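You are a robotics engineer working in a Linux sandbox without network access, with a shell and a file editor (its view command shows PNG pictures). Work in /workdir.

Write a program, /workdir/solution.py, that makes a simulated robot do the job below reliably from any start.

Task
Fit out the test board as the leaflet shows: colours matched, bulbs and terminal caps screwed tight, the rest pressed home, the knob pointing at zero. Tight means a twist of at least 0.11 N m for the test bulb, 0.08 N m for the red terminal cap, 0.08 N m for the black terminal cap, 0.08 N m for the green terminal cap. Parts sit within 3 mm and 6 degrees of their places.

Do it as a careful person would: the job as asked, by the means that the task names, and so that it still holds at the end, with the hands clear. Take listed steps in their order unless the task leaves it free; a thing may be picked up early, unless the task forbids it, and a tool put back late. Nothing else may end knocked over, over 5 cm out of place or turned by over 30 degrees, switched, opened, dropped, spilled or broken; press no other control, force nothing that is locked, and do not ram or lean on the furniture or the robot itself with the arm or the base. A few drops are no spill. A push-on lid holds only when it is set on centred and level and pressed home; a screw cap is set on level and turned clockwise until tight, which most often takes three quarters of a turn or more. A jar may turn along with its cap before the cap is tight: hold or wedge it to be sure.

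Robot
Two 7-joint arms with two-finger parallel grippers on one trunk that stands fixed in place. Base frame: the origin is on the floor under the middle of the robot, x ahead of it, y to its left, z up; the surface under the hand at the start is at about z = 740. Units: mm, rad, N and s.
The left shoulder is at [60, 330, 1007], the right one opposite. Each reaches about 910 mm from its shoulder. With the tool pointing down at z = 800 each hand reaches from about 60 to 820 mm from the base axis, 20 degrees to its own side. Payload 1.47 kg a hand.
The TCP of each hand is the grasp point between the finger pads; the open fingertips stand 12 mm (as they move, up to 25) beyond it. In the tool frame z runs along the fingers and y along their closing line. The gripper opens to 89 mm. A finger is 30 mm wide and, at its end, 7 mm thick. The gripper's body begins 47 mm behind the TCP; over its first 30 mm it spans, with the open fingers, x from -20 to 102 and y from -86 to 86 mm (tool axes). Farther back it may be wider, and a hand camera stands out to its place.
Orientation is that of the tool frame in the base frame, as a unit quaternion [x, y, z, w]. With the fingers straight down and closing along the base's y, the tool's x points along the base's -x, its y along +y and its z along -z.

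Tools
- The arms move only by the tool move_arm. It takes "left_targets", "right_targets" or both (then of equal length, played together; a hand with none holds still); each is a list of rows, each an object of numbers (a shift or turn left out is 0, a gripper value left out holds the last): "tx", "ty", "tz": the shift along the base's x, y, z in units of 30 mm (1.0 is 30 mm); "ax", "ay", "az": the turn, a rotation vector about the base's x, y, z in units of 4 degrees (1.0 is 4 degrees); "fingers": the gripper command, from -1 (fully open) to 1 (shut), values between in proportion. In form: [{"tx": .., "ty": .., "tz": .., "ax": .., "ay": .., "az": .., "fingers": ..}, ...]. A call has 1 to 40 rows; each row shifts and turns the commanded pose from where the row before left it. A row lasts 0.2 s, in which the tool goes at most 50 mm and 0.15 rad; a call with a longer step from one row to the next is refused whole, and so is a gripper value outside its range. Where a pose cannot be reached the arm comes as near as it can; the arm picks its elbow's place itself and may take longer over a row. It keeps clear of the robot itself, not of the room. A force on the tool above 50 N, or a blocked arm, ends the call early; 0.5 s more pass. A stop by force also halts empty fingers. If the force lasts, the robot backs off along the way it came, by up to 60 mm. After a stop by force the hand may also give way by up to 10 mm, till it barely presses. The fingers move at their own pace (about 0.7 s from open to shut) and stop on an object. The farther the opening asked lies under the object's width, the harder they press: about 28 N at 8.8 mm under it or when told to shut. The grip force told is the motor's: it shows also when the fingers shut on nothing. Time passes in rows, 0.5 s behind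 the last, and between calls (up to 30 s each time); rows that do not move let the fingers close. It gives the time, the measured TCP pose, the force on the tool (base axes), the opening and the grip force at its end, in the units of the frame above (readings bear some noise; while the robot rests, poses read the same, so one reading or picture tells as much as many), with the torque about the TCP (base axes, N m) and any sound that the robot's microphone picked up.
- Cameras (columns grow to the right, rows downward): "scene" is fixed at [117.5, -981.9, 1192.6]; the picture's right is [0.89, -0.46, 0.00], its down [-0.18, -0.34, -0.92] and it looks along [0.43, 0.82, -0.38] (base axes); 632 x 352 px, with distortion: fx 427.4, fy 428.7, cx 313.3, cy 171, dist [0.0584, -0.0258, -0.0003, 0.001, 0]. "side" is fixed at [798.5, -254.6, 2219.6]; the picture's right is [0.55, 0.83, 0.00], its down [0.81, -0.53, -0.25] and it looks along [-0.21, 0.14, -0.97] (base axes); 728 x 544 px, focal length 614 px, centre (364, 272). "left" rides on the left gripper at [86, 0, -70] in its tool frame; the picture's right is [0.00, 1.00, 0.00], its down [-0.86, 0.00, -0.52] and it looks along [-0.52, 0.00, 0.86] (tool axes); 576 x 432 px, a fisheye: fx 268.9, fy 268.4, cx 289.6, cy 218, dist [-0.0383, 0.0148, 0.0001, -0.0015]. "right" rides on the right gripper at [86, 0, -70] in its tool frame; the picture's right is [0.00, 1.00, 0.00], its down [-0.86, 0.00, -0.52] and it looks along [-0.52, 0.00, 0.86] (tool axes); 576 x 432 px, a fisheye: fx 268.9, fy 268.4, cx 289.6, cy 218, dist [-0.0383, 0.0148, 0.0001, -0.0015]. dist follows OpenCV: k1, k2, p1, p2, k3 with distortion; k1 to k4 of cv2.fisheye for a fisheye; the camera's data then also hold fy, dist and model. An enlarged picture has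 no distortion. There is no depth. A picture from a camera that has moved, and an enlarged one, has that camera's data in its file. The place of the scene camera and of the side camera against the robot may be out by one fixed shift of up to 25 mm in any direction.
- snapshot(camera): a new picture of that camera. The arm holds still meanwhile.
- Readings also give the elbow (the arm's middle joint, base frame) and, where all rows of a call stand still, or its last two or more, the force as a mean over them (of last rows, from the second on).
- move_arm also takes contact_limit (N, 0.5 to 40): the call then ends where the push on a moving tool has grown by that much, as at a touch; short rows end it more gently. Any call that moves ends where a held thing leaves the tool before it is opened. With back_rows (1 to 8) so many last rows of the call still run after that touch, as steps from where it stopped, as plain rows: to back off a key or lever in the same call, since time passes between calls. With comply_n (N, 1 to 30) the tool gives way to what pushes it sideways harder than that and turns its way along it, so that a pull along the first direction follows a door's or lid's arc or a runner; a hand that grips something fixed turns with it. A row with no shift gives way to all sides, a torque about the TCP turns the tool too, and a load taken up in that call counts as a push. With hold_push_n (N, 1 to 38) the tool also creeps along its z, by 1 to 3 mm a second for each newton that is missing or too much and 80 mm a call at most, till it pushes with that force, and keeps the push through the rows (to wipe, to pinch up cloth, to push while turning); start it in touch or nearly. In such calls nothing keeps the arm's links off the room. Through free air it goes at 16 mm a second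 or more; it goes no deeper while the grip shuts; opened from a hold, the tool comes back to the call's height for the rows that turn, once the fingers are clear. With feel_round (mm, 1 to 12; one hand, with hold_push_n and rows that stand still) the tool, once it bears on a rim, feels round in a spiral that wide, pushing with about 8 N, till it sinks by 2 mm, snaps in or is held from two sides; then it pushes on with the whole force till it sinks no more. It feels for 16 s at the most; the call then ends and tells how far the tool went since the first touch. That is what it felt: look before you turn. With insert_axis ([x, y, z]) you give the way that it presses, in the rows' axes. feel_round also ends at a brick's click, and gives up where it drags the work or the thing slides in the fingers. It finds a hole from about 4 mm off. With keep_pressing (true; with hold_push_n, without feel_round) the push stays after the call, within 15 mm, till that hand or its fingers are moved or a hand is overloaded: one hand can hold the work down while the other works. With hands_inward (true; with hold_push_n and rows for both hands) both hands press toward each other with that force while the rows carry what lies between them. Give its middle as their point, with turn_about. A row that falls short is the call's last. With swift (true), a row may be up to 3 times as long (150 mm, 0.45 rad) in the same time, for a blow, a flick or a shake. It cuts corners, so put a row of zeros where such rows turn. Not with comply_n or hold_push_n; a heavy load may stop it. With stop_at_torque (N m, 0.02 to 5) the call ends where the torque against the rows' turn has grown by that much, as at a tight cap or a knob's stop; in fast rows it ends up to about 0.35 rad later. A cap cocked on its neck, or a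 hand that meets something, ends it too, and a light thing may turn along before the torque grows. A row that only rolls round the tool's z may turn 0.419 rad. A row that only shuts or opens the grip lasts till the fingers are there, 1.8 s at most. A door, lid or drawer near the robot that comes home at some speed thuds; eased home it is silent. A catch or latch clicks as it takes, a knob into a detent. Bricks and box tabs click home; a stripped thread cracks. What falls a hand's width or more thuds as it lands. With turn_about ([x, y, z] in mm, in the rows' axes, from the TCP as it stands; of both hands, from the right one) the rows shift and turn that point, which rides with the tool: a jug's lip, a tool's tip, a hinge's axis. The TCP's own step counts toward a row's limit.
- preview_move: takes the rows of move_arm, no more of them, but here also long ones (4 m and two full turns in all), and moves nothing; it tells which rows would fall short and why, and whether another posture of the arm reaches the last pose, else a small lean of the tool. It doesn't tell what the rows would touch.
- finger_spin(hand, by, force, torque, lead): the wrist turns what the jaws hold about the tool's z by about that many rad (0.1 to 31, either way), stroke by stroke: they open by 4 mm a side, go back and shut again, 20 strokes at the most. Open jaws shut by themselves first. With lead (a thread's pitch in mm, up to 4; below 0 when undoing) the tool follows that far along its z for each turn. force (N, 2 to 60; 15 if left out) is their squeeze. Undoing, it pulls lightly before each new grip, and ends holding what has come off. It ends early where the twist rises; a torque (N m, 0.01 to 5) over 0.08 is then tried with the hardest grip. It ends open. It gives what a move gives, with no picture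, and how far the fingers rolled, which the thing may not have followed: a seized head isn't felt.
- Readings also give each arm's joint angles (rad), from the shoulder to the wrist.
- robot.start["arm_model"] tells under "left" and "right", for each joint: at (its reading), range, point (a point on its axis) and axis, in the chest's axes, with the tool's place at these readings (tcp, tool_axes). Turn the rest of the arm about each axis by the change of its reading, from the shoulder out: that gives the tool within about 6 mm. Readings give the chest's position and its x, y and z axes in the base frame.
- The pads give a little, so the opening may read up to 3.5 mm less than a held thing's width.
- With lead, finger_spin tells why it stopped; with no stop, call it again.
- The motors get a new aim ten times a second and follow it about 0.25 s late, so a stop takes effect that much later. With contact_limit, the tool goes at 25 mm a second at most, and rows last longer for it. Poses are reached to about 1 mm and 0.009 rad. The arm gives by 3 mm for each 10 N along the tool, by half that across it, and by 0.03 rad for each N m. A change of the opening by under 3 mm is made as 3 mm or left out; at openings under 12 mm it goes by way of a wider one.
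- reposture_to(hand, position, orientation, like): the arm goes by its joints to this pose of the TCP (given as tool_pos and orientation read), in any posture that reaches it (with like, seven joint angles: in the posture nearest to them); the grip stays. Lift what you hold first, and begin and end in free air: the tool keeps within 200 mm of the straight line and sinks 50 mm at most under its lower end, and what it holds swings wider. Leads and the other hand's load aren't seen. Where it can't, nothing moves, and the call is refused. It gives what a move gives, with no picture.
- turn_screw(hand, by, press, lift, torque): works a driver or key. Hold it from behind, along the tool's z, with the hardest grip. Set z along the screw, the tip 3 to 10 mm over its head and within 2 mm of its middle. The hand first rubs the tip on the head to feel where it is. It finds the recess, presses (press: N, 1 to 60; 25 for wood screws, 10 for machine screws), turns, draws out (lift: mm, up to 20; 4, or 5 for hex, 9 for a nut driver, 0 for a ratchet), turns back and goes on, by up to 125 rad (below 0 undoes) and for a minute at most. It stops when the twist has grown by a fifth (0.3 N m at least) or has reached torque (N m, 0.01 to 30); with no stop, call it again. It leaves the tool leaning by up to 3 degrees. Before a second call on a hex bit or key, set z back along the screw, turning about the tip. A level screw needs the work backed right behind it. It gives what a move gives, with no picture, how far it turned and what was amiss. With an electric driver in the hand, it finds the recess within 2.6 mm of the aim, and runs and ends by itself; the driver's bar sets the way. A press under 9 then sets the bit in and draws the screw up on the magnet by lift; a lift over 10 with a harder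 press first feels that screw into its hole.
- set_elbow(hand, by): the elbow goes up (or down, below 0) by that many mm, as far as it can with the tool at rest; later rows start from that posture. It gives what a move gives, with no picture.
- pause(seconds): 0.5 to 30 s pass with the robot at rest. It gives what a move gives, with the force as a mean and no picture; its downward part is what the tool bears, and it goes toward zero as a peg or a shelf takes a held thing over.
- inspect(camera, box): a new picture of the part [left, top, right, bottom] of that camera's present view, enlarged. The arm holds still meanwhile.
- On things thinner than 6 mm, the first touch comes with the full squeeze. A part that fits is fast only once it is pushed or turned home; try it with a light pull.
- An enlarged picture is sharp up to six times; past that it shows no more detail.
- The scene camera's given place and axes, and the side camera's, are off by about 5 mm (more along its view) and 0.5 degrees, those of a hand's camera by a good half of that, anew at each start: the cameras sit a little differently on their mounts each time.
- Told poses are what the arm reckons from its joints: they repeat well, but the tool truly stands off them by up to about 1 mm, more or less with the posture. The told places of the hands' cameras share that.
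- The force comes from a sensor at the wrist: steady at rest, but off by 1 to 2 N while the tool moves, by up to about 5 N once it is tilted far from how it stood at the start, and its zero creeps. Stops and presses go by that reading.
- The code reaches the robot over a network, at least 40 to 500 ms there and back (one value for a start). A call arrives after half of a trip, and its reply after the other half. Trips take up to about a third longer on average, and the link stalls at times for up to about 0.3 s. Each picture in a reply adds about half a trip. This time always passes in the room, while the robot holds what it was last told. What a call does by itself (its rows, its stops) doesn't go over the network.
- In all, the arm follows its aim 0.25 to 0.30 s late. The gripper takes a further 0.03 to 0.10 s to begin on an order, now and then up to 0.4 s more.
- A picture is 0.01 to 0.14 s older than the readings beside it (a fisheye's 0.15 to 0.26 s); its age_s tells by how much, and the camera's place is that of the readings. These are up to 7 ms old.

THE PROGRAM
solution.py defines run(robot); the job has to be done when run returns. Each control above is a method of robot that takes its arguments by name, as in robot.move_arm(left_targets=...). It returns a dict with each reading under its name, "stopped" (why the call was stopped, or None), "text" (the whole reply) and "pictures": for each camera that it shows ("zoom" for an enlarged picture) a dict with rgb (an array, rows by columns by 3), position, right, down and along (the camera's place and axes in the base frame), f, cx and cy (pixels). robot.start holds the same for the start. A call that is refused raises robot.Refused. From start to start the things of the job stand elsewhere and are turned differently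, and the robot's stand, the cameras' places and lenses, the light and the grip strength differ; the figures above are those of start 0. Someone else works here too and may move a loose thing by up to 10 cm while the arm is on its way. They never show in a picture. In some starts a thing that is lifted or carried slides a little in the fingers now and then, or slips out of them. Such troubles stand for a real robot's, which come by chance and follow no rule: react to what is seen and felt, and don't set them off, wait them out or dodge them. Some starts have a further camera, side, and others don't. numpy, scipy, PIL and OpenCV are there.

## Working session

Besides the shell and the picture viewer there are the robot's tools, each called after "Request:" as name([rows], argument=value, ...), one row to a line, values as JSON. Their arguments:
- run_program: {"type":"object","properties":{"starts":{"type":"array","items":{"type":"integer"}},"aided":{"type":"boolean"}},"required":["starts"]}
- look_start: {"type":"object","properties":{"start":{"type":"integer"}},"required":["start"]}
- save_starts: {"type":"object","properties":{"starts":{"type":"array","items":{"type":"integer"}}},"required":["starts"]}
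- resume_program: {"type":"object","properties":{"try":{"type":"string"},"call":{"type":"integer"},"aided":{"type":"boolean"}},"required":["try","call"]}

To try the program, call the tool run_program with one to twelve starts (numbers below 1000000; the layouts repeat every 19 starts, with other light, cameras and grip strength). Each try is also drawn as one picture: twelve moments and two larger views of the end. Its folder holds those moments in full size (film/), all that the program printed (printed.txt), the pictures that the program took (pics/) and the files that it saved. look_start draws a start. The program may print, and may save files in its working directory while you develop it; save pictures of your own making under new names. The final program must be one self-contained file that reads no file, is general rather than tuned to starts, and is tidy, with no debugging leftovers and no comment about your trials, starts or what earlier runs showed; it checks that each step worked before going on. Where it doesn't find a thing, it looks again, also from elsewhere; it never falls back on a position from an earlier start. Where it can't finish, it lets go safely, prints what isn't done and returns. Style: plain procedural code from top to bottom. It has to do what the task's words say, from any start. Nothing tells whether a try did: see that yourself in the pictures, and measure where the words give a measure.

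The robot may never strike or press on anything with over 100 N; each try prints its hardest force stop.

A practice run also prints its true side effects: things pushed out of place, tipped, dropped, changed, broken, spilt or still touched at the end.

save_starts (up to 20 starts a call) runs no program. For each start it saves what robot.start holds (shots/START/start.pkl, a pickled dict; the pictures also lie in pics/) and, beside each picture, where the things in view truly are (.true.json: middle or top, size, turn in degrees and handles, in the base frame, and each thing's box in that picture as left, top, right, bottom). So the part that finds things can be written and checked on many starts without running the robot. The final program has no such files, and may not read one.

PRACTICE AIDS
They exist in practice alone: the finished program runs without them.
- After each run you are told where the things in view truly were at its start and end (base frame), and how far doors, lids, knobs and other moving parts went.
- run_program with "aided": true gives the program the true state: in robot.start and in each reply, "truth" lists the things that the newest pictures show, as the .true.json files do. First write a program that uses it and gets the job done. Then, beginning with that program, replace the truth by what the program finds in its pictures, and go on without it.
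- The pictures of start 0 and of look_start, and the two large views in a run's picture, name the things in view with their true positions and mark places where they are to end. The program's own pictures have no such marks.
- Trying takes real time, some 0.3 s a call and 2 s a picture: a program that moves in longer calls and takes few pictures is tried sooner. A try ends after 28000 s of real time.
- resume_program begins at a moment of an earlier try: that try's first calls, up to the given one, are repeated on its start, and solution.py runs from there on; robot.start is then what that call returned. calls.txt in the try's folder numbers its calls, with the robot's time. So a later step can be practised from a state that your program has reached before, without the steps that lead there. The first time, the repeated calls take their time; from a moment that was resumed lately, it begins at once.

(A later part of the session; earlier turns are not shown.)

```bash
cd /workdir && cat dev/src/i_work.py
```

```text
# ---------------------------------------------------------------- keeping track of the parts

def missing_kinds():
    return [kind for kind in KINDS
            for _ in range(sum(k is kind for k, _ in STEPS) - sum(part.kind is kind for part in world.parts))]


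def forget(part):
    world.parts = [other for other in world.parts if other is not part]
    world.held = {hand: None if held is part else held for hand, held in world.held.items()}
    redraw()


def lose(part, spot, why):
    """Gives up what is known of a part; the surroundings of the spot will be looked at next."""
    forget(part)
    world.to_look_at.append(np.r_[spot[:2], world.table])
    raise Setback("the " + part.kind.name + " " + why)


def take_stock(views):
    """Brings the list of loose parts up to date with new views."""
    views = [view for view in views if view is not None]
    for part in loose_parts():
        showing = views_of([view for view in views if shows(view, middle(part), part.kind.radius)], middle(part), 0)
        if len(showing) > 1:
            place, fit = settle(part, showing)
            log("  stock", part.kind.name, middle(part), part.fit, fit, apart(place, part.pose))  #DBG
            if fit < 0.7 * min(part.fit, 1):
                forget(part)
    world.parts += detect(views, missing_kinds(), world.parts)
    redraw()


def look_round(spot):
    take_stock([look(spot, 190, 330, lean - Z) for lean in (0.25 * Y, -0.25 * Y, -0.25 * X)])


def survey_again():
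    world.survey_due, views = False, survey()
    map_fixtures(views)
    take_stock(views)


# ---------------------------------------------------------------- picking up and laying down

def withdraw(hand, vector):
    """Moves a hand straight out of a tight spot. After a push the arm may need to be told twice."""
    goal = shift(vector) @ tool(hand)
    if straight(hand, goal, 15) is None and not close(tool(hand), goal, 4, 5):
        straight(hand, goal, 15)


def shuts_on(hand, width):
    return -4.5 < set_fingers(hand, 0) - width < 2.5


def take(hand, part, own, grip_pose, use):
    """Notes that a hand, meant to be at grip_pose, has shut on a part whose pose was own; the pads centre it."""
    off = apply(inverse(tool(hand)), grip_pose[:3, 3]) * [1, 0, 1]
    part.grip[hand] = shift(off) @ inverse(grip_pose) @ own
    part.pose, part.use, part.width = None, use, opening(hand)
    world.held[hand] = part
    redraw()


def check_held(hand):
    part = world.held[hand]
    if opening(hand) < min(part.width - 6, 5):
        lose(part, tool(hand)[:3, 3], "slipped out of the fingers")


def along_pads(grip, measured, pivot):
    """Of a measured change of grip, only what the pads allow: a slide along them and a swivel between them."""
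    slide = (apply(measured @ inverse(grip), pivot) - pivot) * [1, 0, 1]
    return shift(pivot + slide) @ turn(Y, np.degrees(twist(grip, measured)[1])) @ shift(-pivot) @ grip


def check_grip(hand, cameras):
    """Measures how a part sits in a hand with the cameras of these hands. One alone only tells of a clear slide."""
    part, place, both = world.held[hand], tool(hand), len(cameras) > 1
    kind, grip = part.kind, part.grip[hand]
    views = [photo(camera, apply(place @ grip, kind.middle), kind.radius + 12) for camera in cameras]
    check_held(hand)
    points, sights = apply(grip, kind.points), [(view, place) for view in views]
    pinched = points[(np.abs(points[:, 0]) < 15) & (points[:, 2] < tip(part.width))]
    downward = unit(-place[2, :3] * [1, 0, 1] + 0.01 * Z)
    axes = frame(np.cross(Y, downward), downward, pinched.mean(0) * [1, 0, 1] if len(pinched) else tip(part.width) * Z)
    measured, fit = refine(kind, grip, sights, axes, (2 if both else 0.4, 0.5, 2.5, 0.7, 3, 0.7))
    if fit < 0.9:
        wider = refine(kind, grip, sights, axes, (5 if both else 1, 0.5, 6, 1, 12, 1))
        measured, fit = wider if wider[1] > fit + 0.08 else (measured, fit)
    if not both:
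        measured = along_pads(grip, measured, axes[:3, 3])
    elif kind.family == "capacitor":
        measured = inverse(place) @ find_pins(kind, place @ measured, views, 7 if part.use == "axial" else np.inf)
    if kind.small and kind.family != "lens":
        measured = inverse(place) @ find_bore(kind, place @ measured, views)
    change = apply(measured, kind.bottom * Z) - apply(grip, kind.bottom * Z)
    slid = np.linalg.norm(change) > 2 or measured[:3, 2] @ grip[:3, 2] < np.cos(np.radians(6))
    log("  grip", kind.name, hand, len(cameras), "fit", fit, "foot moved", change, "turned", np.degrees(twist(grip, measured)), "SLID" * bool(slid))  #DBG
    event("grip", kind=kind.name, views=[v.number for v in views], before=tool(hand) @ grip, pose=tool(hand) @ measured, fit=fit)  #DBG
    clear = fit > (0.42 if kind is BULB else 0.5)
    if clear and (both or slid):
        part.grip[hand] = measured
    if both and not clear or part.grip[hand][:3, 2] @ grip[:3, 2] < 0:
        part.use = "carry"
        raise Setback("the " + kind.name + " is not held as it should be")
    if kind is KNOB and part.use == "axial":
        part.grip[hand] = inverse(place) @ aim_pointer(place @ part.grip[hand], views[0])


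def recognise(part, view):
    """Checks in a close view that a part lies where it was, and corrects its pose."""
    place, fit = examine(part, [view])
    log("  hover", part.kind.name, "fit", part.fit, fit, "moved", apply(place, part.kind.middle) - middle(part), np.degrees(twist(part.pose, place)))  #DBG
    event("hover", kind=part.kind.name, views=[view.number], before=part.pose, pose=place, fit=fit)  #DBG
    if fit < 0.55:
        lose(part, middle(part), "is not where it was")
    part.pose = place


def pick_up(grasp):
    part, hand, planned = grasp.part, grasp.hand, squared(grasp.part)
    log("PICK", part.kind.name, hand, grasp.use, middle(part), "cost", float(grasp.cost), "z", (planned @ grasp.tool)[:3, 2], "w", float(grasp.width), float(grasp.gap))  #DBG
    redraw()
    travel(hand, planned @ grasp.tool @ shift(-STANDOFF * Z), grasp.gap)
    recognise(part, photo(hand, middle(part), part.kind.radius + 20))
    place = part.pose @ facing(part.kind, part.pose, planned[:3, 0]) @ grasp.tool
    redraw([part])
    room = finger_room(place, grasp.width)
    if not close(place, planned @ grasp.tool, *((1.5, 2.5) if room is None else (15, 15))):
        raise Setback("the " + part.kind.name + " has to be taken otherwise")
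    gap = grasp.gap if room is None else room[1]
    if abs(gap - opening(hand)) > 2:
        set_fingers(hand, gap)
    unladen, spot = force_on(hand)[2], middle(part)
    if approach(hand, place, place[:3, 2]) < 2.5 and shuts_on(hand, grasp.width):
        take(hand, part, part.pose, place, grasp.use)
        withdraw(hand, 60 * Z)
        check_held(hand)
        if force_on(hand)[2] > unladen - 6 and tool(hand)[2, 3] > place[2, 3] + 40:
            return
        approach(hand, place, -Z)  # it is stuck
    world.failed_grasps.append(place)
    set_fingers(hand, gap)
    withdraw(hand, -STANDOFF * place[:3, 2])
    lose(part, spot, "could not be picked up")


def pull_out(grasp):
    """Picks up a part that stands on a rack while the other hand holds the rack down."""
    redraw()
    hand, place = OTHER[grasp.hand], steadying(grasp)
    log("HOLD", None if place is None else place[:3, 2:].T)  #DBG
    if place is None:
        return pick_up(grasp)
    travel(hand, shift(STANDOFF * Z) @ place, 0)
    try:
        approach(hand, shift(-5 * Z) @ place, -Z, slowly=9)
        nudge(hand, -14 * Z)
        pick_up(grasp)
    finally:
        withdraw(hand, STANDOFF * Z)


def drag(grasp):
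    """Presses lightly on a part with the shut fingertips and slides it over the table."""
    part, hand = grasp.part, grasp.hand
    log("DRAG", part.kind.name, hand, middle(part), grasp.way, grasp.place[:3, 2])  #DBG
    redraw()
    travel(hand, shift(STANDOFF * Z) @ grasp.place, 0)
    if 1 < approach(hand, shift(-5 * Z) @ grasp.place, -Z, limit=3, slowly=9) < 9:
        follow(hand, between(tool(hand), shift(grasp.way) @ tool(hand), 2.5), hold_push_n=4)
    withdraw(hand, STANDOFF * Z)
    lose(part, middle(part), "had to be dragged free")


def let_go(hand, gap, own):
    """Opens a hand; its part then has the given pose."""
    world.held[hand].pose, world.held[hand] = own, None
    set_fingers(hand, gap)
    redraw()


def put_down(hand):
    """Lays a hand's part on the bare table, where it is easy to take again."""
    part = world.held[hand]
    check_grip(hand, [hand])
    own = None if part.setbacks > 4 else better_place(part.kind, hand, part.grip[hand], part.width, tool(hand)[:3, 3])
    if own is None:
        own = any_place(part.kind, hand, part.grip[hand], tool(hand)[:3, 3])
    log("PUT", part.kind.name, hand, own[:3, 3], "z", (own @ inverse(part.grip[hand]))[:3, 2])  #DBG
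    travel(hand, shift(55 * Z) @ own @ inverse(part.grip[hand]))
    check_grip(hand, [hand])
    lowest = apply(tool(hand) @ part.grip[hand], part.kind.corners)[:, 2].min()
    place = shift((world.table - lowest - 2) * Z) @ tool(hand)
    # A part that has swivelled in the fingers touches early, but gives way at a second touch.
    down = any(approach(hand, place, -Z, limit=4, slowly=7) < 10 for _ in range(4))
    check_held(hand)
    if not down:
        withdraw(hand, 50 * Z)
        world.to_look_at.append(np.r_[apply(own, part.kind.middle)[:2], world.table])
        raise Setback("something is in the way of the " + part.kind.name)
    let_go(hand, part.width + 16, own)
    withdraw(hand, 20 * Z - 40 * place[:3, 2])


# ---------------------------------------------------------------- from hand to hand

MEETING = np.array([430.0, 0, 915])


def presented(giver):
    """A held part's pose in its hand, rolled so that its x points where the hand that holds it sideways is."""
    part = world.held[giver]
    return part.grip[giver] @ facing(part.kind, part.grip[giver], -Z if part.use == "side" else X)


def receiving(giver):
    """The tool pose and opening with which the other hand takes a part, clear of the giver's fingers."""
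    part, own = world.held[giver], presented(giver)
    pads = apply(inverse(own), pad_points(round(part.width)))
    taken = pads[np.abs(pads[:, 0]) < 18, 2]
    if part.use != "axial":
        tips = shift(taken.max(initial=part.kind.hold - 2.5) * Z + 2.5 * Z) @ FROM_ABOVE
    else:
        tips = shift(taken.min(initial=part.kind.shank + 2.5) * Z - 17.5 * Z) @ SIDEWAYS @ shift(4.4 * Z)
    grip, width = gripped(part.kind, tips)
    return tool(giver) @ own @ inverse(grip), width


def present(giver):
    """Brings both hands together, at right angles or face to face, and measures the grip with both cameras."""
    use = world.held[giver].use
    side, rise = SIDE[OTHER[giver] if use == "axial" else giver], int(use != "foot")
    travel(giver, frame([0, side * rise, 1], [0, -side, rise], MEETING) @ inverse(presented(giver)))
    check_held(giver)
    place, width = receiving(giver)
    travel(OTHER[giver], place @ shift(-80 * Z), max(width + 18, 40))
    check_grip(giver, [giver, OTHER[giver]])
    world.held[giver].shown = True


def hand_over(giver):
    """Passes a part from a hand that holds it by the shank to one that takes it from the top, or back."""
    part, taker = world.held[giver], OTHER[giver]
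    log("PASS", part.kind.name, giver, part.use)  #DBG
    present(giver)
    place, width = receiving(giver)
    own, given_width = tool(giver) @ part.grip[giver], part.width
    if width < 8 or approach(taker, place, place[:3, 2]) > 2.5 or not shuts_on(taker, width):
        set_fingers(taker, width + 18)
        withdraw(taker, -80 * place[:3, 2])
        raise Setback("the " + part.kind.name + " could not be passed on")
    take(taker, part, own, place, "side" if part.use == "axial" else "axial")
    let_go(giver, given_width + 20, None)
    withdraw(giver, -70 * tool(giver)[:3, 2])
    check_grip(taker, [taker, giver])


# ---------------------------------------------------------------- setting parts in

PITCH = {"bulb": 3.6, "cap": 1.0}
TWIST = {"bulb": 0.15, "cap": 0.12}
LEAST_ROLL = 12.0  # rad; a thread that gets tight sooner is cocked
HEIGHT_DOUBT = 4.0  # by which a height felt with an arm may be out
PUSH = {"fuse": 24, "capacitor": 24, "link": 12, "knob": 8, "lens": 6, "bulb": 5, "cap": 5}  # with the part in the grip
GIVE_UP, GIVE_OUT = 0.85, 0.27  # mm by which an arm gives for each newton that it bears


def height_over(hand, seat):
    return (tool(hand) @ world.held[hand].grip[hand] - seat)[2, 3]


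def force_on(hand):
    return np.array(world.readings[hand + "_ft_force"])


def nudge(hand, vector, **options):
    row = dict(zip(("tx", "ty", "tz"), (np.asarray(vector) / 30).tolist()))
    return call("move_arm", **{hand + "_targets": [row, {}, {}]}, **options)["stopped"]


def snapped():
    """Whether something has snapped in, and has not popped out again."""
    return [sound for sound in world.sounds if sound in ("snap", "pop")][-1:] == ["snap"]


def sink(hand, goal, force, pinned=False):
    """Pushes a hand down step by step till it is as low as a point, bears with this force or something snaps.

    The hand keeps over the point till it first bears, and from then on gives way sideways, unless it is pinned.
    """
    zero, aim = force_on(hand), tool(hand)[:3, 3]
    inward = unit((SHOULDER[hand] - goal) * [1, 1, 0])
    push, lean, guided, world.sounds = 0 * Z, 0.0, False, []
    for _ in range(24):
        bearing, miss = pinned or push[2] > 1.5, goal - tool(hand)[:3, 3]
        guided = not pinned and (guided or bearing)
        stride = min(4 if bearing else 2.5, GIVE_UP * (force + 2 - push[2]))
        more_lean = bearing * GIVE_OUT * (push[2] + stride / GIVE_UP) - lean
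        aside = more_lean * inward + (0.2 * push * bearing + 0.7 * miss * (not guided)) * [1, 1, 0]
        if nudge(hand, aside - stride * Z) if push[2] < 26 else nudge(hand, aside, hold_push_n=min(push[2] + 8, 38)):
            return  # stopped, and so eased already
        aim, lean, push = aim + aside - stride * Z, lean + more_lean, force_on(hand) - zero
        log("     sink", float(stride), tool(hand)[:3, 3] - goal, "F", push, world.sounds)  #DBG
        if push[2] > force or tool(hand)[2, 3] < goal[2] or snapped():
            break
    nudge(hand, np.clip(tool(hand)[:3, 3] - aim, -15, 42))
    log("     eased", tool(hand)[:3, 3] - goal, "F", force_on(hand) - zero, world.sounds)  #DBG


def lead_in(hand, seat):
    """Sets a held part into its seat, feeling for the way if it must. Gives whether it sits there."""
    part = world.held[hand]
    kind, place = part.kind, seat @ inverse(part.grip[hand])
    well_in = kind.rim - (4 if kind.family in PITCH else 2.5)
    if approach(hand, shift((kind.rim + 3) * Z) @ place, -Z) > 5:
        return False
    log("  over", (tool(hand) - place)[:3, 3])  #DBG
    sink(hand, place[:3, 3] - 2.5 * Z, min(PUSH[kind.family], 12))
    if not snapped() and height_over(hand, seat) > (kind.rim - 1 if kind.family == "capacitor" else well_in):
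        nudge(hand, 0 * Z, hold_push_n=10, feel_round=3 if kind.small or part.setbacks else 2, insert_axis=[0, 0, -1])
        log("  felt", (tool(hand) - place)[:3, 3], world.sounds)  #DBG
    if not snapped() and PUSH[kind.family] > 12 and height_over(hand, seat) < kind.rim - 0.6:
        sink(hand, np.r_[tool(hand)[:2, 3], place[2, 3] - 2.5], PUSH[kind.family])
    if snapped():
        return True
    check_grip(hand, [hand])
    height = height_over(hand, seat)
    log("  sits", float(height), apart(tool(hand) @ part.grip[hand], shift(height * Z) @ seat))  #DBG
    return height < well_in and close(tool(hand) @ part.grip[hand], shift(height * Z) @ seat, 4.5, 4 if kind is KNOB else 8)


def touch_top(hand, kind, seat):
    """Feels for a part's top with the shut fingertips. Gives by how much it stands higher than when it is home."""
    on_top = frame(tool(hand)[:3, 0], -Z, seat[:3, 3] + (kind.top + tip(0) + 0.4) * Z)
    straight(hand, shift((kind.rim + 6) * Z) @ on_top, 15)
    set_fingers(hand, 0)
    approach(hand, shift(-7 * Z) @ on_top, -Z, limit=4, slowly=kind.rim + 8)
    log("  touch at", float((tool(hand) - on_top)[2, 3]), world.sounds)  #DBG
    return (tool(hand) - on_top)[2, 3]


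def press_home(hand, kind, seat):
    """Presses a part home unless it has snapped in already. Gives whether it is fast, and its height."""
    height = touch_top(hand, kind, seat)
    home = tool(hand)[:3, 3] - height * Z
    if not snapped() and height > -HEIGHT_DOUBT:
        sink(hand, home - HEIGHT_DOUBT * Z, 37.2, pinned=True)
        height = tool(hand)[2, 3] - home[2]
        if snapped() and height > HEIGHT_DOUBT:
            height = touch_top(hand, kind, seat)
    return snapped(), height


def screw_tight(hand, kind, seat):
    """Screws a part down, and off again unless it gets tight after all its turns. Gives whether it is, and its height."""
    gap, rolled, tight = opening(hand), 0.0, False
    for _ in range(3):
        if not tight:
            text = call("finger_spin", hand=hand, by=22, force=15, torque=TWIST[kind.family], lead=PITCH[kind.family])["text"]
            rolled += sum(map(float, re.findall(r"fingers rolled: (-?[\d.]+)", text)))
            tight = "rose to the torque" in text
    fast = tight and rolled > LEAST_ROLL
    if not fast:
        call("finger_spin", hand=hand, by=-min(rolled + 4, 25), force=15, torque=0.3, lead=-PITCH[kind.family])
        set_fingers(hand, gap)
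    return fast, touch_top(hand, kind, seat)


def turn_to_zero(hand, seat):
    """Turns the knob till its pointer is seen to stand at zero. Gives whether it does."""
    for _ in range(8):
        set_fingers(hand, 50)
        error = twist(aim_pointer(seat, photo(hand, apply(seat, KNOB.middle), KNOB.radius + 12)), seat)[2]
        log("  pointer off", float(np.degrees(error)))  #DBG
        if abs(error) < np.radians(3.5):
            return True
        place = frame(tool(hand)[:3, 0], -Z, apply(seat, (KNOB.hold + tip(32)) * Z))
        approach(hand, place, -Z)
        set_fingers(hand, 0)
        follow(hand, between(tool(hand), tool(hand) @ turn(Z, -np.degrees(error)), 5), stop_at_torque=0.2)
        set_fingers(hand, 50)
        withdraw(hand, 50 * Z)
    return False


def set_in(hand):
    """Brings a part held from the top to its seat and makes it fast there."""
    part = world.held[hand]
    kind = part.kind
    way = seating(kind, hand, part.grip[hand], part.width)
    if way is None:
        part.setbacks += 2
        raise Setback("the " + kind.name + " cannot be set in as it is held")
    seat = way[1]
    log("SET", kind.name, hand, seat[:3, 3], "cost", float(way[0]))  #DBG
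    travel(hand, shift(45 * Z) @ seat @ inverse(part.grip[hand]))
    check_grip(hand, [hand])
    room = finger_room(seat @ inverse(part.grip[hand]), part.width)
    gap = part.width + 8 if room is None else room[1]
    if not lead_in(hand, seat):
        withdraw(hand, 45 * Z)
        part.shown = False
        raise Setback("the " + kind.name + " did not go in")
    on_axis = frame(tool(hand)[:3, 0], -Z, [*(tool(hand) @ part.grip[hand])[:2, 3], tool(hand)[2, 3]])
    let_go(hand, gap, seat)
    if kind.family in PITCH:
        straight(hand, on_axis, 3)
    fast, height = (screw_tight if kind.family in PITCH else press_home)(hand, kind, seat)
    withdraw(hand, 40 * Z)
    if height < -HEIGHT_DOUBT:
        lose(part, seat[:3, 3], "is not in its seat")
    part.done = fast and height < HEIGHT_DOUBT
    if not part.done:
        part.pose = shift(height * Z) @ seat
        part.setbacks += 1
        raise Setback("the " + kind.name + " is not fast in its seat")
    if kind is KNOB and not turn_to_zero(hand, seat):
        world.not_done.append("the knob's pointer")
    set_fingers(hand, 60)  #DBG
    view = photo(hand, middle(part), part.kind.radius + 15)  #DBG
    place, fit = refine(part.kind, seat, [(view, np.eye(4))], seat, (0.5, 0.5, 3, 1, 1, 2))  #DBG
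    place = aim_pointer(place, view) if part.kind is KNOB else place  #DBG
    log("  seated", part.kind.name, fit, (place - seat)[:3, 3], np.degrees(twist(seat, place)))  #DBG
    event("seated", kind=part.kind.name, views=[view.number], before=seat, pose=place, fit=fit)  #DBG


# ---------------------------------------------------------------- the job

def holding_hand():
    return next((hand for hand in HANDS if world.held[hand] is not None), None)


def on_its_pins(part):
    return part.kind.family == "capacitor" and part.pose[2, 2] > 0.7 and not on_board(part.pose[:3, 3])


def fetch(kind):
    """Picks up a part of this kind, or clears the way for that."""
    grasp = choose_grasp(kind)
    if grasp is None:
        part = loose_parts(kind)[0]
        lose(part, middle(part), "cannot be reached")
    grasp.part.shown = False
    if grasp.use == "drag":
        drag(grasp)
    elif on_its_pins(grasp.part) and rack_distance(middle(grasp.part)) < 45:
        pull_out(grasp)
    else:
        pick_up(grasp)


def advance(kind):
    """Takes the next step toward having a part of this kind in its seat. Gives whether it is there."""
    hand = holding_hand()
    if hand is not None:
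        part = world.held[hand]
        check_held(hand)
        unwanted = part.kind is not kind or part.use == "carry" or part.setbacks > 2
        if unwanted and (part.use != "axial" or part.kind.small or part.setbacks > 4):
            put_down(hand)
            part.setbacks = 0
        elif unwanted or part.use != "axial":
            hand_over(hand)
        elif not part.shown and (part.kind.family == "capacitor" or part.setbacks > 0):
            present(hand)
        else:
            set_in(hand)
            return True
    elif world.to_look_at:
        look_round(world.to_look_at.pop())
    elif world.survey_due or not loose_parts(kind):
        survey_again()
    else:
        fetch(kind)
    return False


def make_safe():
    """Takes the next step toward laying down any capacitor that stands on its pins, where it may topple
    or work a rack out of place. Gives whether none stands."""
    standing = list(filter(on_its_pins, loose_parts()))
    if holding_hand() or world.to_look_at:
        return advance(None)
    if standing:
        world.survey_due = True
        fetch(standing[0].kind)
    return not standing


def persist(step, *arguments):
    """Takes steps toward an aim until it is reached or too much has gone wrong. Gives whether it is reached."""
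    setbacks, last_survey = 0, world.surveys + 4
    for _ in range(80):
        try:
            if step(*arguments):
                return True
        except Setback as setback:
            print("Setback:", setback)
            log("SETBACK", setback)  #DBG
            setbacks += 1
            world.survey_due |= setbacks % 4 == 0
            if holding_hand():
                world.held[holding_hand()].setbacks += 1
        if setbacks > 14 or world.surveys >= last_survey:
            break
    return False


def hands_clear():
    """Lays down whatever is still held and takes both hands away from the table."""
    for hand in HANDS * 3:
        try:
            if world.held[hand] is not None:
                put_down(hand)
            rest(hand)
        except Setback as setback:
            print("Setback:", setback)
            if world.held[hand] is not None:
                world.held[hand].setbacks = 9


def run(robot):
    begin(robot)
    try:
        take_stock(get_bearings())
    except Setback as setback:
        print("Nothing is done:", setback)
        return
    world.survey_due = bool(missing_kinds())
    persist(make_safe)
    while world.steps:
        if not persist(advance, world.steps[0][0]):
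            world.not_done.append(world.steps[0][0].name)
        world.steps.pop(0)
    hands_clear()
    print("Not done: " + ", ".join(world.not_done) if world.not_done else "The board is fitted out.")
```

Request:
run_program(starts=[71,60,62,57,58,59])

```text
start 71: the program ran to its end; ended at 2620 s after 1240 calls; force stops 1, the hardest at 50 N; side effects: tb block on the floor; tb capacitor black on the floor; tb block was pushed out of place; picture: runs/025_start71/film.png
truly, at the start (base frame, mm): test bulb middle [718.0, 431.0, 759.0], turned 6.0 degrees; test bulb middle [679.0, 300.0, 758.0], turned -49.0 degrees; fuse carrier middle [652.0, -396.0, 754.0], turned -126.0 degrees; fuse carrier middle [561.0, -314.0, 752.0], turned -115.0 degrees; black capacitor middle [661.0, 255.0, 776.0], turned -160.0 degrees; shorting link middle [518.0, 167.0, 746.0], turned -114.0 degrees; yellow capacitor middle [382.0, -159.0, 753.0], turned 72.0 degrees; shorting link middle [680.0, 175.0, 746.0], turned 110.0 degrees; blue capacitor middle [415.0, 161.0, 755.0], turned -151.0 degrees; shorting link middle [333.0, 246.0, 746.0], turned -36.0 degrees; red capacitor middle [358.0, 79.0, 756.0], turned -7.0 degrees; shorting link middle [395.0, 420.0, 746.0], turned -110.0 degrees; regulator knob middle [561.0, -407.0, 749.0], turned -61.0 degrees; orange lens middle [608.0, -517.0, 748.0], turned -158.0 degrees; green lens middle [472.0, -593.0, 748.0], turned 92.0 degrees; red terminal cap middle [476.0, -266.0, 749.0], turned 6.0 degrees
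truly, at the end (base frame, mm): test bulb middle [599.0, 85.0, 816.0], turned 59.0 degrees; test bulb middle [599.0, 5.0, 816.0], turned 127.0 degrees; fuse carrier middle [596.0, -200.0, 797.0], turned 90.0 degrees; fuse carrier middle [596.0, -145.0, 796.0], turned 90.0 degrees; black capacitor middle [-203.0, 164.0, 37.0], turned -23.0 degrees; shorting link middle [448.0, -75.0, 793.0], turned -91.0 degrees; yellow capacitor middle [531.0, 37.0, 807.0], turned 90.0 degrees; shorting link middle [447.0, 93.0, 793.0], turned 90.0 degrees; blue capacitor middle [531.0, -19.0, 808.0], turned -90.0 degrees; shorting link middle [466.0, 37.0, 793.0], turned -90.0 degrees; red capacitor middle [531.0, -74.0, 810.0], turned -90.0 degrees; shorting link middle [467.0, -19.0, 793.0], turned 90.0 degrees; regulator knob middle [517.0, -149.0, 786.0], turned -89.0 degrees; orange lens middle [537.0, -211.0, 783.0], turned -157.0 degrees; green lens middle [499.0, -211.0, 783.0], turned -178.0 degrees; red terminal cap middle [451.0, -127.0, 791.0], turned -49.0 degrees
Setback: the black capacitor is not where it was
Setback: the black capacitor has to be taken otherwise
Setback: the black capacitor has to be taken otherwise
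Setback: the black capacitor has to be taken otherwise
Setback: the black capacitor could not be picked up
Setback: the black capacitor is not where it was
Setback: the black capacitor could not be picked up
Setback: the black capacitor is not where it was
Setback: the black capacitor is not where it was
Setback: the black capacitor could not be passed on
Setback: the black capacitor could not be passed on
Setback: the black capacitor is not held as it should be
Setback: the left hand was stopped on its way
Setback: the black capacitor slipped out of the fingers
Setback: something is in the way of the bulb
Setback: the link cannot be reached
Not done: black capacitor
cpu 200

start 60: the program ran to its end; ended at 1776 s after 823 calls; force stops 0; side effects: none; picture: runs/025_start60/film.png
truly, at the start (base frame, mm): test bulb middle [729.0, 316.0, 759.0], turned -168.0 degrees; test bulb middle [610.0, 185.0, 782.0], turned -90.0 degrees; fuse carrier middle [427.0, -464.0, 752.0], turned 122.0 degrees; fuse carrier middle [593.0, -575.0, 752.0], turned -87.0 degrees; black capacitor middle [461.0, 410.0, 752.0], turned 97.0 degrees; shorting link middle [746.0, 179.0, 746.0], turned 119.0 degrees; yellow capacitor middle [327.0, 50.0, 753.0], turned 143.0 degrees; shorting link middle [579.0, 339.0, 746.0], turned 112.0 degrees; blue capacitor middle [463.0, 107.0, 755.0], turned -89.0 degrees; shorting link middle [371.0, 385.0, 746.0], turned -159.0 degrees; red capacitor middle [321.0, 257.0, 756.0], turned 27.0 degrees; shorting link middle [334.0, 146.0, 746.0], turned -152.0 degrees; regulator knob middle [504.0, -447.0, 749.0], turned -100.0 degrees; orange lens middle [380.0, -372.0, 748.0], turned -155.0 degrees; green lens middle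 [376.0, -334.0, 748.0], turned 146.0 degrees; red terminal cap middle [347.0, -285.0, 749.0], turned 33.0 degrees
truly, at the end (base frame, mm): test bulb middle [599.0, -45.0, 816.0], turned 42.0 degrees; test bulb middle [599.0, 35.0, 816.0], turned -86.0 degrees; fuse carrier middle [596.0, -195.0, 796.0], turned 90.0 degrees; fuse carrier middle [597.0, -250.0, 796.0], turned 90.0 degrees; black capacitor middle [531.0, 43.0, 805.0], turned 90.0 degrees; shorting link middle [467.0, -13.0, 793.0], turned 90.0 degrees; yellow capacitor middle [531.0, -13.0, 807.0], turned 90.0 degrees; shorting link middle [447.0, 43.0, 793.0], turned 90.0 degrees; blue capacitor middle [531.0, -68.0, 808.0], turned -90.0 degrees; shorting link middle [448.0, -125.0, 793.0], turned -90.0 degrees; red capacitor middle [531.0, -124.0, 810.0], turned -90.0 degrees; shorting link middle [467.0, -69.0, 793.0], turned 90.0 degrees; regulator knob middle [517.0, -199.0, 786.0], turned -89.0 degrees; orange lens middle [537.0, -261.0, 783.0], turned -34.0 degrees; green lens middle [499.0, -261.0, 783.0], turned 175.0 degrees; red terminal cap middle [451.0, -177.0, 791.0], turned 37.0 degrees
Setback: the black capacitor did not go in
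Setback: the yellow capacitor did not go in
Setback: the right hand was stopped on its way
Setback: the link slipped out of the fingers
The board is fitted out.
cpu 95

start 62: the program ran to its end; ended at 1753 s after 829 calls; force stops 0; side effects: none; picture: runs/025_start62/film.png
truly, at the start (base frame, mm): test bulb middle [701.0, 327.0, 759.0], turned 106.0 degrees; test bulb middle [612.0, 217.0, 759.0], turned 49.0 degrees; fuse carrier middle [585.0, -514.0, 752.0], turned 58.0 degrees; fuse carrier middle [344.0, -332.0, 752.0], turned 151.0 degrees; black capacitor middle [740.0, 197.0, 752.0], turned -163.0 degrees; shorting link middle [360.0, 101.0, 746.0], turned 61.0 degrees; yellow capacitor middle [683.0, 418.0, 753.0], turned -89.0 degrees; shorting link middle [416.0, 216.0, 746.0], turned -34.0 degrees; blue capacitor middle [363.0, 13.0, 755.0], turned 95.0 degrees; shorting link middle [392.0, 478.0, 746.0], turned -146.0 degrees; red capacitor middle [526.0, 497.0, 756.0], turned 111.0 degrees; shorting link middle [342.0, 388.0, 746.0], turned 121.0 degrees; regulator knob middle [484.0, -317.0, 749.0], turned 73.0 degrees; orange lens middle [360.0, -89.0, 748.0], turned -173.0 degrees; green lens middle [573.0, -239.0, 748.0], turned -157.0 degrees; red terminal cap middle [347.0, -252.0, 749.0], turned 175.0 degrees
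truly, at the end (base frame, mm): test bulb middle [599.0, 135.0, 816.0], turned -60.0 degrees; test bulb middle [599.0, 55.0, 816.0], turned 82.0 degrees; fuse carrier middle [596.0, -150.0, 796.0], turned 90.0 degrees; fuse carrier middle [596.0, -95.0, 796.0], turned 90.0 degrees; black capacitor middle [531.0, 143.0, 805.0], turned 90.0 degrees; shorting link middle [447.0, 143.0, 793.0], turned -90.0 degrees; yellow capacitor middle [531.0, 87.0, 807.0], turned 90.0 degrees; shorting link middle [466.0, 31.0, 793.0], turned -90.0 degrees; blue capacitor middle [531.0, 31.0, 808.0], turned 90.0 degrees; shorting link middle [466.0, 87.0, 793.0], turned 90.0 degrees; red capacitor middle [531.0, -25.0, 810.0], turned 90.0 degrees; shorting link middle [448.0, -25.0, 793.0], turned -90.0 degrees; regulator knob middle [517.0, -99.0, 786.0], turned -90.0 degrees; orange lens middle [537.0, -161.0, 783.0], turned 126.0 degrees; green lens middle [499.0, -161.0, 783.0], turned 173.0 degrees; red terminal cap middle [451.0, -77.0, 791.0], turned -146.0 degrees
Setback: the bulb has to be taken otherwise
Setback: the bulb has to be taken otherwise
The board is fitted out.
cpu 89

start 57: the program ran to its end; ended at 1834 s after 775 calls; force stops 0; side effects: none; picture: runs/025_start57/film.png
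truly, at the start (base frame, mm): test bulb middle [682.0, 314.0, 759.0], turned 134.0 degrees; test bulb middle [727.0, 92.0, 759.0], turned 22.0 degrees; fuse carrier middle [353.0, -230.0, 752.0], turned 28.0 degrees; fuse carrier middle [809.0, -402.0, 752.0], turned -63.0 degrees; black capacitor middle [352.0, 219.0, 752.0], turned 66.0 degrees; shorting link middle [377.0, -90.0, 746.0], turned 131.0 degrees; yellow capacitor middle [750.0, 236.0, 753.0], turned -98.0 degrees; shorting link middle [383.0, 406.0, 746.0], turned 158.0 degrees; blue capacitor middle [312.0, 41.0, 755.0], turned 123.0 degrees; shorting link middle [584.0, 431.0, 746.0], turned 65.0 degrees; red capacitor middle [533.0, 172.0, 756.0], turned 55.0 degrees; shorting link middle [512.0, 399.0, 746.0], turned 169.0 degrees; regulator knob middle [403.0, -356.0, 749.0], turned -16.0 degrees; orange lens middle [678.0, -295.0, 748.0], turned -98.0 degrees; green lens middle [505.0, -600.0, 748.0], turned -159.0 degrees; red terminal cap middle [533.0, -312.0, 749.0], turned 167.0 degrees
truly, at the end (base frame, mm): test bulb middle [599.0, 85.0, 816.0], turned 62.0 degrees; test bulb middle [599.0, 5.0, 816.0], turned 23.0 degrees; fuse carrier middle [596.0, -145.0, 796.0], turned 90.0 degrees; fuse carrier middle [597.0, -200.0, 797.0], turned 90.0 degrees; black capacitor middle [531.0, 94.0, 805.0], turned -90.0 degrees; shorting link middle [466.0, 37.0, 793.0], turned -90.0 degrees; yellow capacitor middle [531.0, 37.0, 807.0], turned 90.0 degrees; shorting link middle [448.0, -75.0, 793.0], turned 90.0 degrees; blue capacitor middle [531.0, -19.0, 808.0], turned -90.0 degrees; shorting link middle [447.0, 93.0, 793.0], turned 90.0 degrees; red capacitor middle [531.0, -74.0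, 810.0], turned -90.0 degrees; shorting link middle [467.0, -19.0, 793.0], turned 89.0 degrees; regulator knob middle [517.0, -149.0, 786.0], turned -90.0 degrees; orange lens middle [537.0, -211.0, 783.0], turned -128.0 degrees; green lens middle [499.0, -211.0, 783.0], turned -130.0 degrees; red terminal cap middle [451.0, -127.0, 791.0], turned -157.0 degrees
The board is fitted out.
cpu 86

start 58: the program ran to its end; ended at 1989 s after 878 calls; force stops 0; side effects: none; picture: runs/025_start58/film.png
truly, at the start (base frame, mm): test bulb middle [853.0, 258.0, 759.0], turned 64.0 degrees; test bulb middle [779.0, 150.0, 759.0], turned -40.0 degrees; fuse carrier middle [553.0, -390.0, 752.0], turned 111.0 degrees; fuse carrier middle [467.0, -291.0, 752.0], turned -52.0 degrees; black capacitor middle [699.0, 126.0, 752.0], turned -105.0 degrees; shorting link middle [447.0, 69.0, 746.0], turned -75.0 degrees; yellow capacitor middle [601.0, 135.0, 753.0], turned 96.0 degrees; shorting link middle [778.0, 391.0, 746.0], turned 28.0 degrees; blue capacitor middle [813.0, 38.0, 755.0], turned 149.0 degrees; shorting link middle [564.0, 402.0, 746.0], turned -123.0 degrees; red capacitor middle [441.0, 185.0, 756.0], turned -59.0 degrees; shorting link middle [543.0, 107.0, 746.0], turned -98.0 degrees; regulator knob middle [512.0, -465.0, 749.0], turned -40.0 degrees; orange lens middle [597.0, -490.0, 748.0], turned -23.0 degrees; green lens middle [622.0, -579.0, 748.0], turned 117.0 degrees; red terminal cap middle [586.0, -308.0, 749.0], turned -104.0 degrees
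truly, at the end (base frame, mm): test bulb middle [699.0, 35.0, 816.0], turned -55.0 degrees; test bulb middle [699.0, -45.0, 816.0], turned 99.0 degrees; fuse carrier middle [697.0, -195.0, 796.0], turned 90.0 degrees; fuse carrier middle [697.0, -250.0, 796.0], turned 90.0 degrees; black capacitor middle [631.0, 44.0, 805.0], turned 90.0 degrees; shorting link middle [547.0, 43.0, 793.0], turned 90.0 degrees; yellow capacitor middle [631.0, -12.0, 807.0], turned 90.0 degrees; shorting link middle [548.0, -125.0, 793.0], turned 90.0 degrees; blue capacitor middle [631.0, -69.0, 808.0], turned 90.0 degrees; shorting link middle [567.0, -13.0, 793.0], turned 90.0 degrees; red capacitor middle [631.0, -125.0, 810.0], turned 90.0 degrees; shorting link middle [567.0, -69.0, 793.0], turned 90.0 degrees; regulator knob middle [617.0, -199.0, 786.0], turned -91.0 degrees; orange lens middle [637.0, -261.0, 783.0], turned 36.0 degrees; green lens middle [599.0, -261.0, 783.0], turned 146.0 degrees; red terminal cap middle [551.0, -177.0, 791.0], turned -155.0 degrees
Setback: the bulb has to be taken otherwise
Setback: the red terminal cap has to be taken otherwise
Setback: the red terminal cap has to be taken otherwise
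The board is fitted out.
cpu 103

start 59: the program ran to its end; ended at 1780 s after 834 calls; force stops 0; side effects: none; picture: runs/025_start59/film.png
truly, at the start (base frame, mm): test bulb middle [674.0, 182.0, 759.0], turned 100.0 degrees; test bulb middle [634.0, 134.0, 759.0], turned 165.0 degrees; fuse carrier middle [639.0, -200.0, 752.0], turned -176.0 degrees; fuse carrier middle [678.0, -336.0, 752.0], turned 30.0 degrees; black capacitor middle [338.0, 50.0, 752.0], turned -125.0 degrees; shorting link middle [295.0, 349.0, 746.0], turned 68.0 degrees; yellow capacitor middle [532.0, 101.0, 753.0], turned 68.0 degrees; shorting link middle [670.0, 354.0, 746.0], turned -30.0 degrees; blue capacitor middle [323.0, -29.0, 755.0], turned -160.0 degrees; shorting link middle [293.0, -239.0, 746.0], turned -26.0 degrees; red capacitor middle [664.0, 40.0, 756.0], turned 143.0 degrees; shorting link middle [646.0, -42.0, 746.0], turned -165.0 degrees; regulator knob middle [380.0, -356.0, 749.0], turned -111.0 degrees; orange lens middle [737.0, -464.0, 748.0], turned 165.0 degrees; green lens middle [400.0, -501.0, 748.0], turned 86.0 degrees; red terminal cap middle [431.0, -308.0, 749.0], turned 144.0 degrees
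truly, at the end (base frame, mm): test bulb middle [549.0, -45.0, 816.0], turned -24.0 degrees; test bulb middle [549.0, 35.0, 816.0], turned 16.0 degrees; fuse carrier middle [547.0, -195.0, 796.0], turned 90.0 degrees; fuse carrier middle [547.0, -250.0, 796.0], turned 90.0 degrees; black capacitor middle [481.0, 43.0, 805.0], turned -90.0 degrees; shorting link middle [417.0, -69.0, 793.0], turned -90.0 degrees; yellow capacitor middle [481.0, -13.0, 807.0], turned -90.0 degrees; shorting link middle [397.0, 43.0, 793.0], turned 89.0 degrees; blue capacitor middle [481.0, -69.0, 808.0], turned -90.0 degrees; shorting link middle [417.0, -13.0, 793.0], turned 90.0 degrees; red capacitor middle [481.0, -125.0, 810.0], turned 90.0 degrees; shorting link middle [398.0, -125.0, 793.0], turned 90.0 degrees; regulator knob middle [467.0, -199.0, 786.0], turned -90.0 degrees; orange lens middle [487.0, -261.0, 783.0], turned 134.0 degrees; green lens middle [449.0, -261.0, 783.0], turned -94.0 degrees; red terminal cap middle [401.0, -177.0, 791.0], turned -90.0 degrees
Setback: the fuse slipped out of the fingers
The board is fitted out.
cpu 129
```

```bash
cd /workdir && cat dev/lg.sh && bash dev/lg.sh 025_start71 | grep -vE "pins|bore|examine" | head -90
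```

```text
#!/bin/bash
grep -vE "swing|maybe|leaning|found|stock|true_up" $1/log.txt | sed -e 's/stopped in row [0-9]* ([a-z]* hand): //; s/the force on the tool changed by as much as was asked/TOUCH/; s/; the commanded pose is now the measured one//; s/it sank and bears again, or is held from two sides/SANK/; s/the [a-z]* tool went since the first touch/went/; s/> move_arm//; s/.contact_limit.: /cl/; s/.hold_push_n.: /push/; s/.feel_round.: /feel/; s/stops so far: [0-9]*, the hardest at [0-9]* N//; s/  */ /g' | cut -c1-200grep: 025_start71/log.txt: No such file or directory
```

View /workdir/runs/025_start71/film.png

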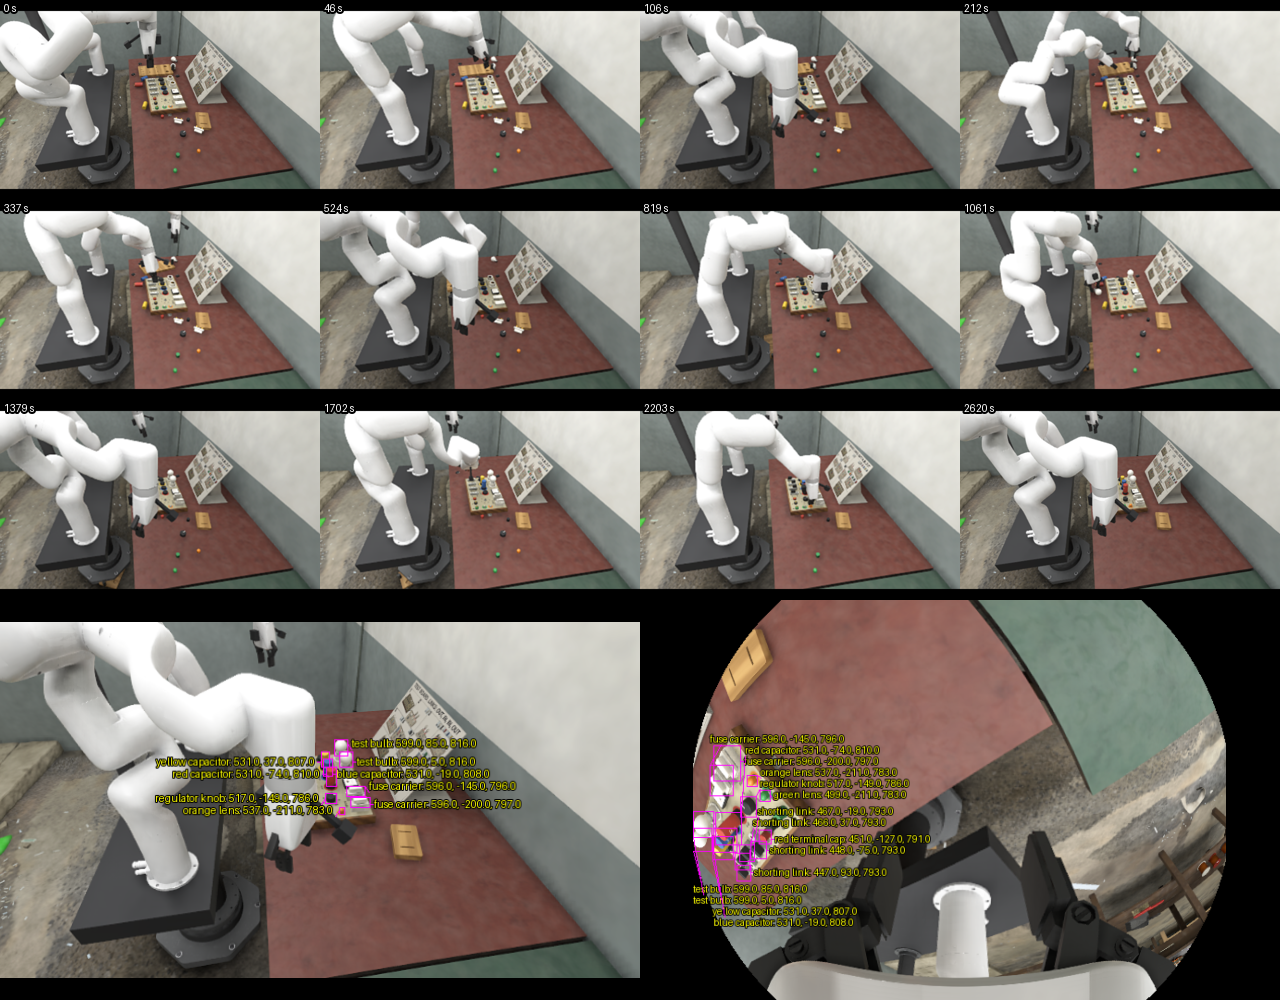

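```bash
cd /workdir && bash dev/lg.sh runs/025_start71 | grep -vE "pins|bore|examine" | head -90
```

```text
[50 73] table 298.00 1002.00 -658.00 546.00 leaflet [ 741.79 -182. 764.72 234. ] racks [array([518.39, 284.54, 284.35, 168.86]), array([ 702.8 , -333.85, 104.47, 138.39])]
[70 114] table 296.00 994.00 -654.00 546.00 leaflet [ 734.16 -184. 763.95 232. ] racks [array([516.78, 283.39, 285.07, 169.3 ]), array([ 699.41, -333.35, 104.71, 138.24])]
[70 114] HOLD [[ 0.71 0. -0.71]
 [481.65 288.03 784.02]]
[74 156] right {cl5} [481.1 288.3 785.8] F [0.2, -0.1, 0.5] w 0.00 TOUCH
[75 157] PICK black capacitor left axial [659.38 260.19 774.81] cost 0.40 z [ 0. 0.01 -1. ] w 25.00 43.00
[78 161] hover black capacitor fit 0.55 0.13 moved [ 3.33 1.41 -0.06] [ 0.11 0.92 -89.44]
[80 166] SETBACK the black capacitor is not where it was
[87 174] HOLD [[ 0.35 0.61 -0.71]
 [541.94 279.11 784.02]]
[90 187] right {cl5} [542.2 279. 785.7] F [0.4, -0.7, 0.3] w 0.00 TOUCH
[91 188] PICK black capacitor left axial [659.12 290.62 774.64] cost 6.31 z [ 0.01 0. -1. ] w 24.89 38.89
[94 193] hover black capacitor fit 0.75 0.84 moved [0.42 4.48 0.11] [ -0.42 -0.27 -93.13]
[96 197] SETBACK the black capacitor has to be taken otherwise
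[96 197] HOLD [[ 0.71 0. -0.71]
 [510.17 283.39 784.02]]
[99 206] right {cl5} [509.7 284. 785.7] F [0.3, -0.2, 0.2] w 0.00 TOUCH
[100 207] PICK black capacitor left axial [659.54 295.1 774.74] cost 6.81 z [ 0. -0.01 -1. ] w 24.89 38.89
[102 212] hover black capacitor fit 0.75 0.80 moved [1.75 6.34 0.46] [ 0.23 -0.85 -90.78]
[104 216] SETBACK the black capacitor has to be taken otherwise
[104 216] HOLD [[ 0.35 0.61 -0.71]
 [542.38 281.27 784.02]]
[108 228] right {cl5} [542.4 280.7 785.7] F [0.2, -0.4, -0.1] w 0.00 TOUCH
[109 229] PICK black capacitor left axial [661.29 301.44 775.2 ] cost 11.35 z [-0. -0.01 -1. ] w 24.86 38.86
[111 231] hover black capacitor fit 0.75 0.93 moved [-1.19 3.95 0.08] [ -1.14 -0.64 -90.74]
[113 235] SETBACK the black capacitor has to be taken otherwise
[113 235] HOLD [[ 0.35 0.61 -0.71]
 [542.14 282.06 784.02]]
[115 241] right {cl5} [542.1 282.7 785.9] F [0.4, -0.1, -0.1] w 0.00 TOUCH
[116 242] PICK black capacitor left axial [660.1 305.4 775.28] cost 11.64 z [-0.01 -0.02 -1. ] w 24.86 38.86
[118 244] hover black capacitor fit 0.75 0.93 moved [0.38 2.2 0.14] [ -1.29 -1.37 -88.44]
[119 249] left {cl5} [661.2 308.4 808.4] F [0.4, 0.2, -0.1] w 39.20 
[123 256] left {cl5} [663.3 305.9 868.3] F [1.7, -0.2, -5.8] w 24.90 TOUCH
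[127 264] SETBACK the black capacitor could not be picked up
[138 286] HOLD [[ 0.61 0.35 -0.71]
 [543.46 287.37 784.02]]
[142 305] right {cl5} [543.5 287.3 785.9] F [0.4, 0.1, 0.6] w 0.00 TOUCH
[143 306] PICK black capacitor left axial [678.82 319.82 774.54] cost 0.24 z [ 0. 0. -1.] w 25.00 43.00
[146 310] hover black capacitor fit 0.70 0.07 moved [-0.3 -0.41 0.01] [ -0.03 0.11 -90.66]
[148 314] SETBACK the black capacitor is not where it was
[157 329] HOLD [[ 0.71 0. -0.71]
 [542.46 295.64 784.02]]
[160 344] right {cl5} [541.8 295.7 785.7] F [-0.1, 0.1, 0.1] w 0.00 TOUCH
[161 346] PICK black capacitor left axial [678.24 344.64 774.63] cost 0.35 z [-0. 0. -1.] w 25.00 43.00
[164 350] hover black capacitor fit 0.81 0.80 moved [-0.94 7.78 0.09] [ -1.52 -0.19 -91.46]
[165 355] left {cl5} [677.5 352.8 803.2] F [-0.1, 0.0, -0.1] w 42.80 
[169 361] left {cl5} [679.5 352.2 857.3] F [1.2, 0.2, -4.8] w 25.20 TOUCH
[173 369] SETBACK the black capacitor could not be picked up
[182 383] HOLD [[ 0. 0.5 -0.87]
 [551.31 301.71 784.78]]
[185 398] right {cl5} [551.3 302.1 786.5] F [0.2, -0.3, 0.3] w 0.00 TOUCH
[186 399] PICK black capacitor left axial [689.43 370.91 774.91] cost 0.17 z [-0.01 -0. -1. ] w 24.86 42.86
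[189 403] hover black capacitor fit 0.77 0.13 moved [ 1.14 -0.12 0.05] [ -0.45 -0.21 -90.6 ]
[191 407] SETBACK the black capacitor is not where it was
[200 421] HOLD [[ 0.25 0.43 -0.87]
 [551.36 305.21 784.78]]
[203 437] right {cl5} [551.9 305. 786.5] F [-0.5, -0.4, 0.5] w 0.00 TOUCH
[204 439] PICK black capacitor left axial [687.62 388.95 776.55] cost 0.19 z [ 0. -0. -1.] w 24.82 42.82
[207 442] hover black capacitor fit 0.62 0.06 moved [-1.03 -0.28 9. ] [-160.45 -81.29 -0.03]
[209 448] SETBACK the black capacitor is not where it was
[218 460] PICK black capacitor left axial [684.57 406.99 777.99] cost 0.54 z [ 0.01 -0.01 -1. ] w 24.86 42.86
[221 474] hover black capacitor fit 0.58 0.96 moved [-2.34 7.08 -0.14] [ 0.72 0.03 -88.93]
[223 480] left {cl5} [682.4 413.9 805.7] F [-0.2, 0.5, -0.3] w 36.40 
[225 483] PASS black capacitor left axial
[230 491] grip black capacitor left 2 fit 0.68 foot moved [-9.09 -1.35 5.41] turned [ 1.21 -11.99 2.18] SLID
[231 497] right {cl5} [432. -21.2 927. ] F [-0.3, -0.7, -0.6] w 43.10 TOUCH
[233 500] SETBACK the black capacitor could not be passed on
[233 500] PASS black capacitor left axial
[237 503] grip black capacitor left 2 fit 0.61 foot moved [-13.84 -2.05 -2.79] turned [ 1.59 -18.7 2.87] SLID
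[238 510] right {cl5} [433.5 -20.8 926.2] F [-0.1, -0.8, -0.7] w 43.10 TOUCH
[240 513] SETBACK the black capacitor could not be passed on
[240 513] PASS black capacitor left axial
[244 516] grip black capacitor left 2 fit 0.33 foot moved [-1.94 -0.03 5.99] turned [ 0.15 -1.41 0.04] SLID
[244 516] SETBACK the black capacitor is not held as it should be
[245 516] grip black capacitor left 1 fit 0.57 foot moved [-18.32 0. -7.01] turned [ 0. -24.64 0. ] SLID
[245 516] PUT black capacitor left [359.25 12.02 752.64] z [ 0.28 0.49 -0.82]
[247 524] > reposture_to left {} [370.7 -0.4 905.4] F [-2.2, -1.5, -0.8] w 0.00 stopped (left hand): the held thing left the tool
[247 524] SETBACK the left hand was stopped on its way
[247 524] SETBACK the black capacitor slipped out of the fingers
[267 559] > reposture_to left {} [ 227.7 403.8 1020.7] F [0.6, 0.2, -0.7] w 88.80 heard: thud, thud, thud
[304 613] table 296.00 994.00 -654.00 546.00 leaflet [ 734.08 -184. 763.62 232. ] racks [array([363., 191., 94., 134.]), array([ 699.94, -334.4 , 103.06, 139.4 ])]
[304 613] PICK fuse right carry [ 560.52 -313.55 752.17] cost 21.07 z [-0.05 -0.09 -0.99] w 54.00 72.00
[307 632] hover fuse fit 1.11 1.30 moved [-0.27 -1.1 0.24] [-0.06 0.07 0.13]
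[308 638] right {cl5} [ 561.6 -311.8 766.3] F [0.0, -0.2, -0.3] w 71.70 
[311 642] grip fuse right 1 fit 1.34 foot moved [ 0.04 0. -0.02] turned [ 0. -0.27 -0. ] 
[311 642] PUT fuse right [352.85 -69.06 753.87] z [-0.05 -0.09 -0.99]
[314 646] grip fuse right 1 fit 1.17 foot moved [0.03 0. 0.51] turned [ 0. -0.14 -0. ] 
[315 651] right {cl4} [352.2 -71.1 766.4] F [-0.2, 0.1, 0.1] w 54.00 TOUCH
[317 654] PICK fuse left side [350. -74. 752.02] cost 12.43 z [ 0.15 0.27 -0.95] w 54.00 72.00
[321 663] hover fuse fit 1.11 1.38 moved [0.34 0.33 0.14] [ 0. 0.03 -0.22]
```

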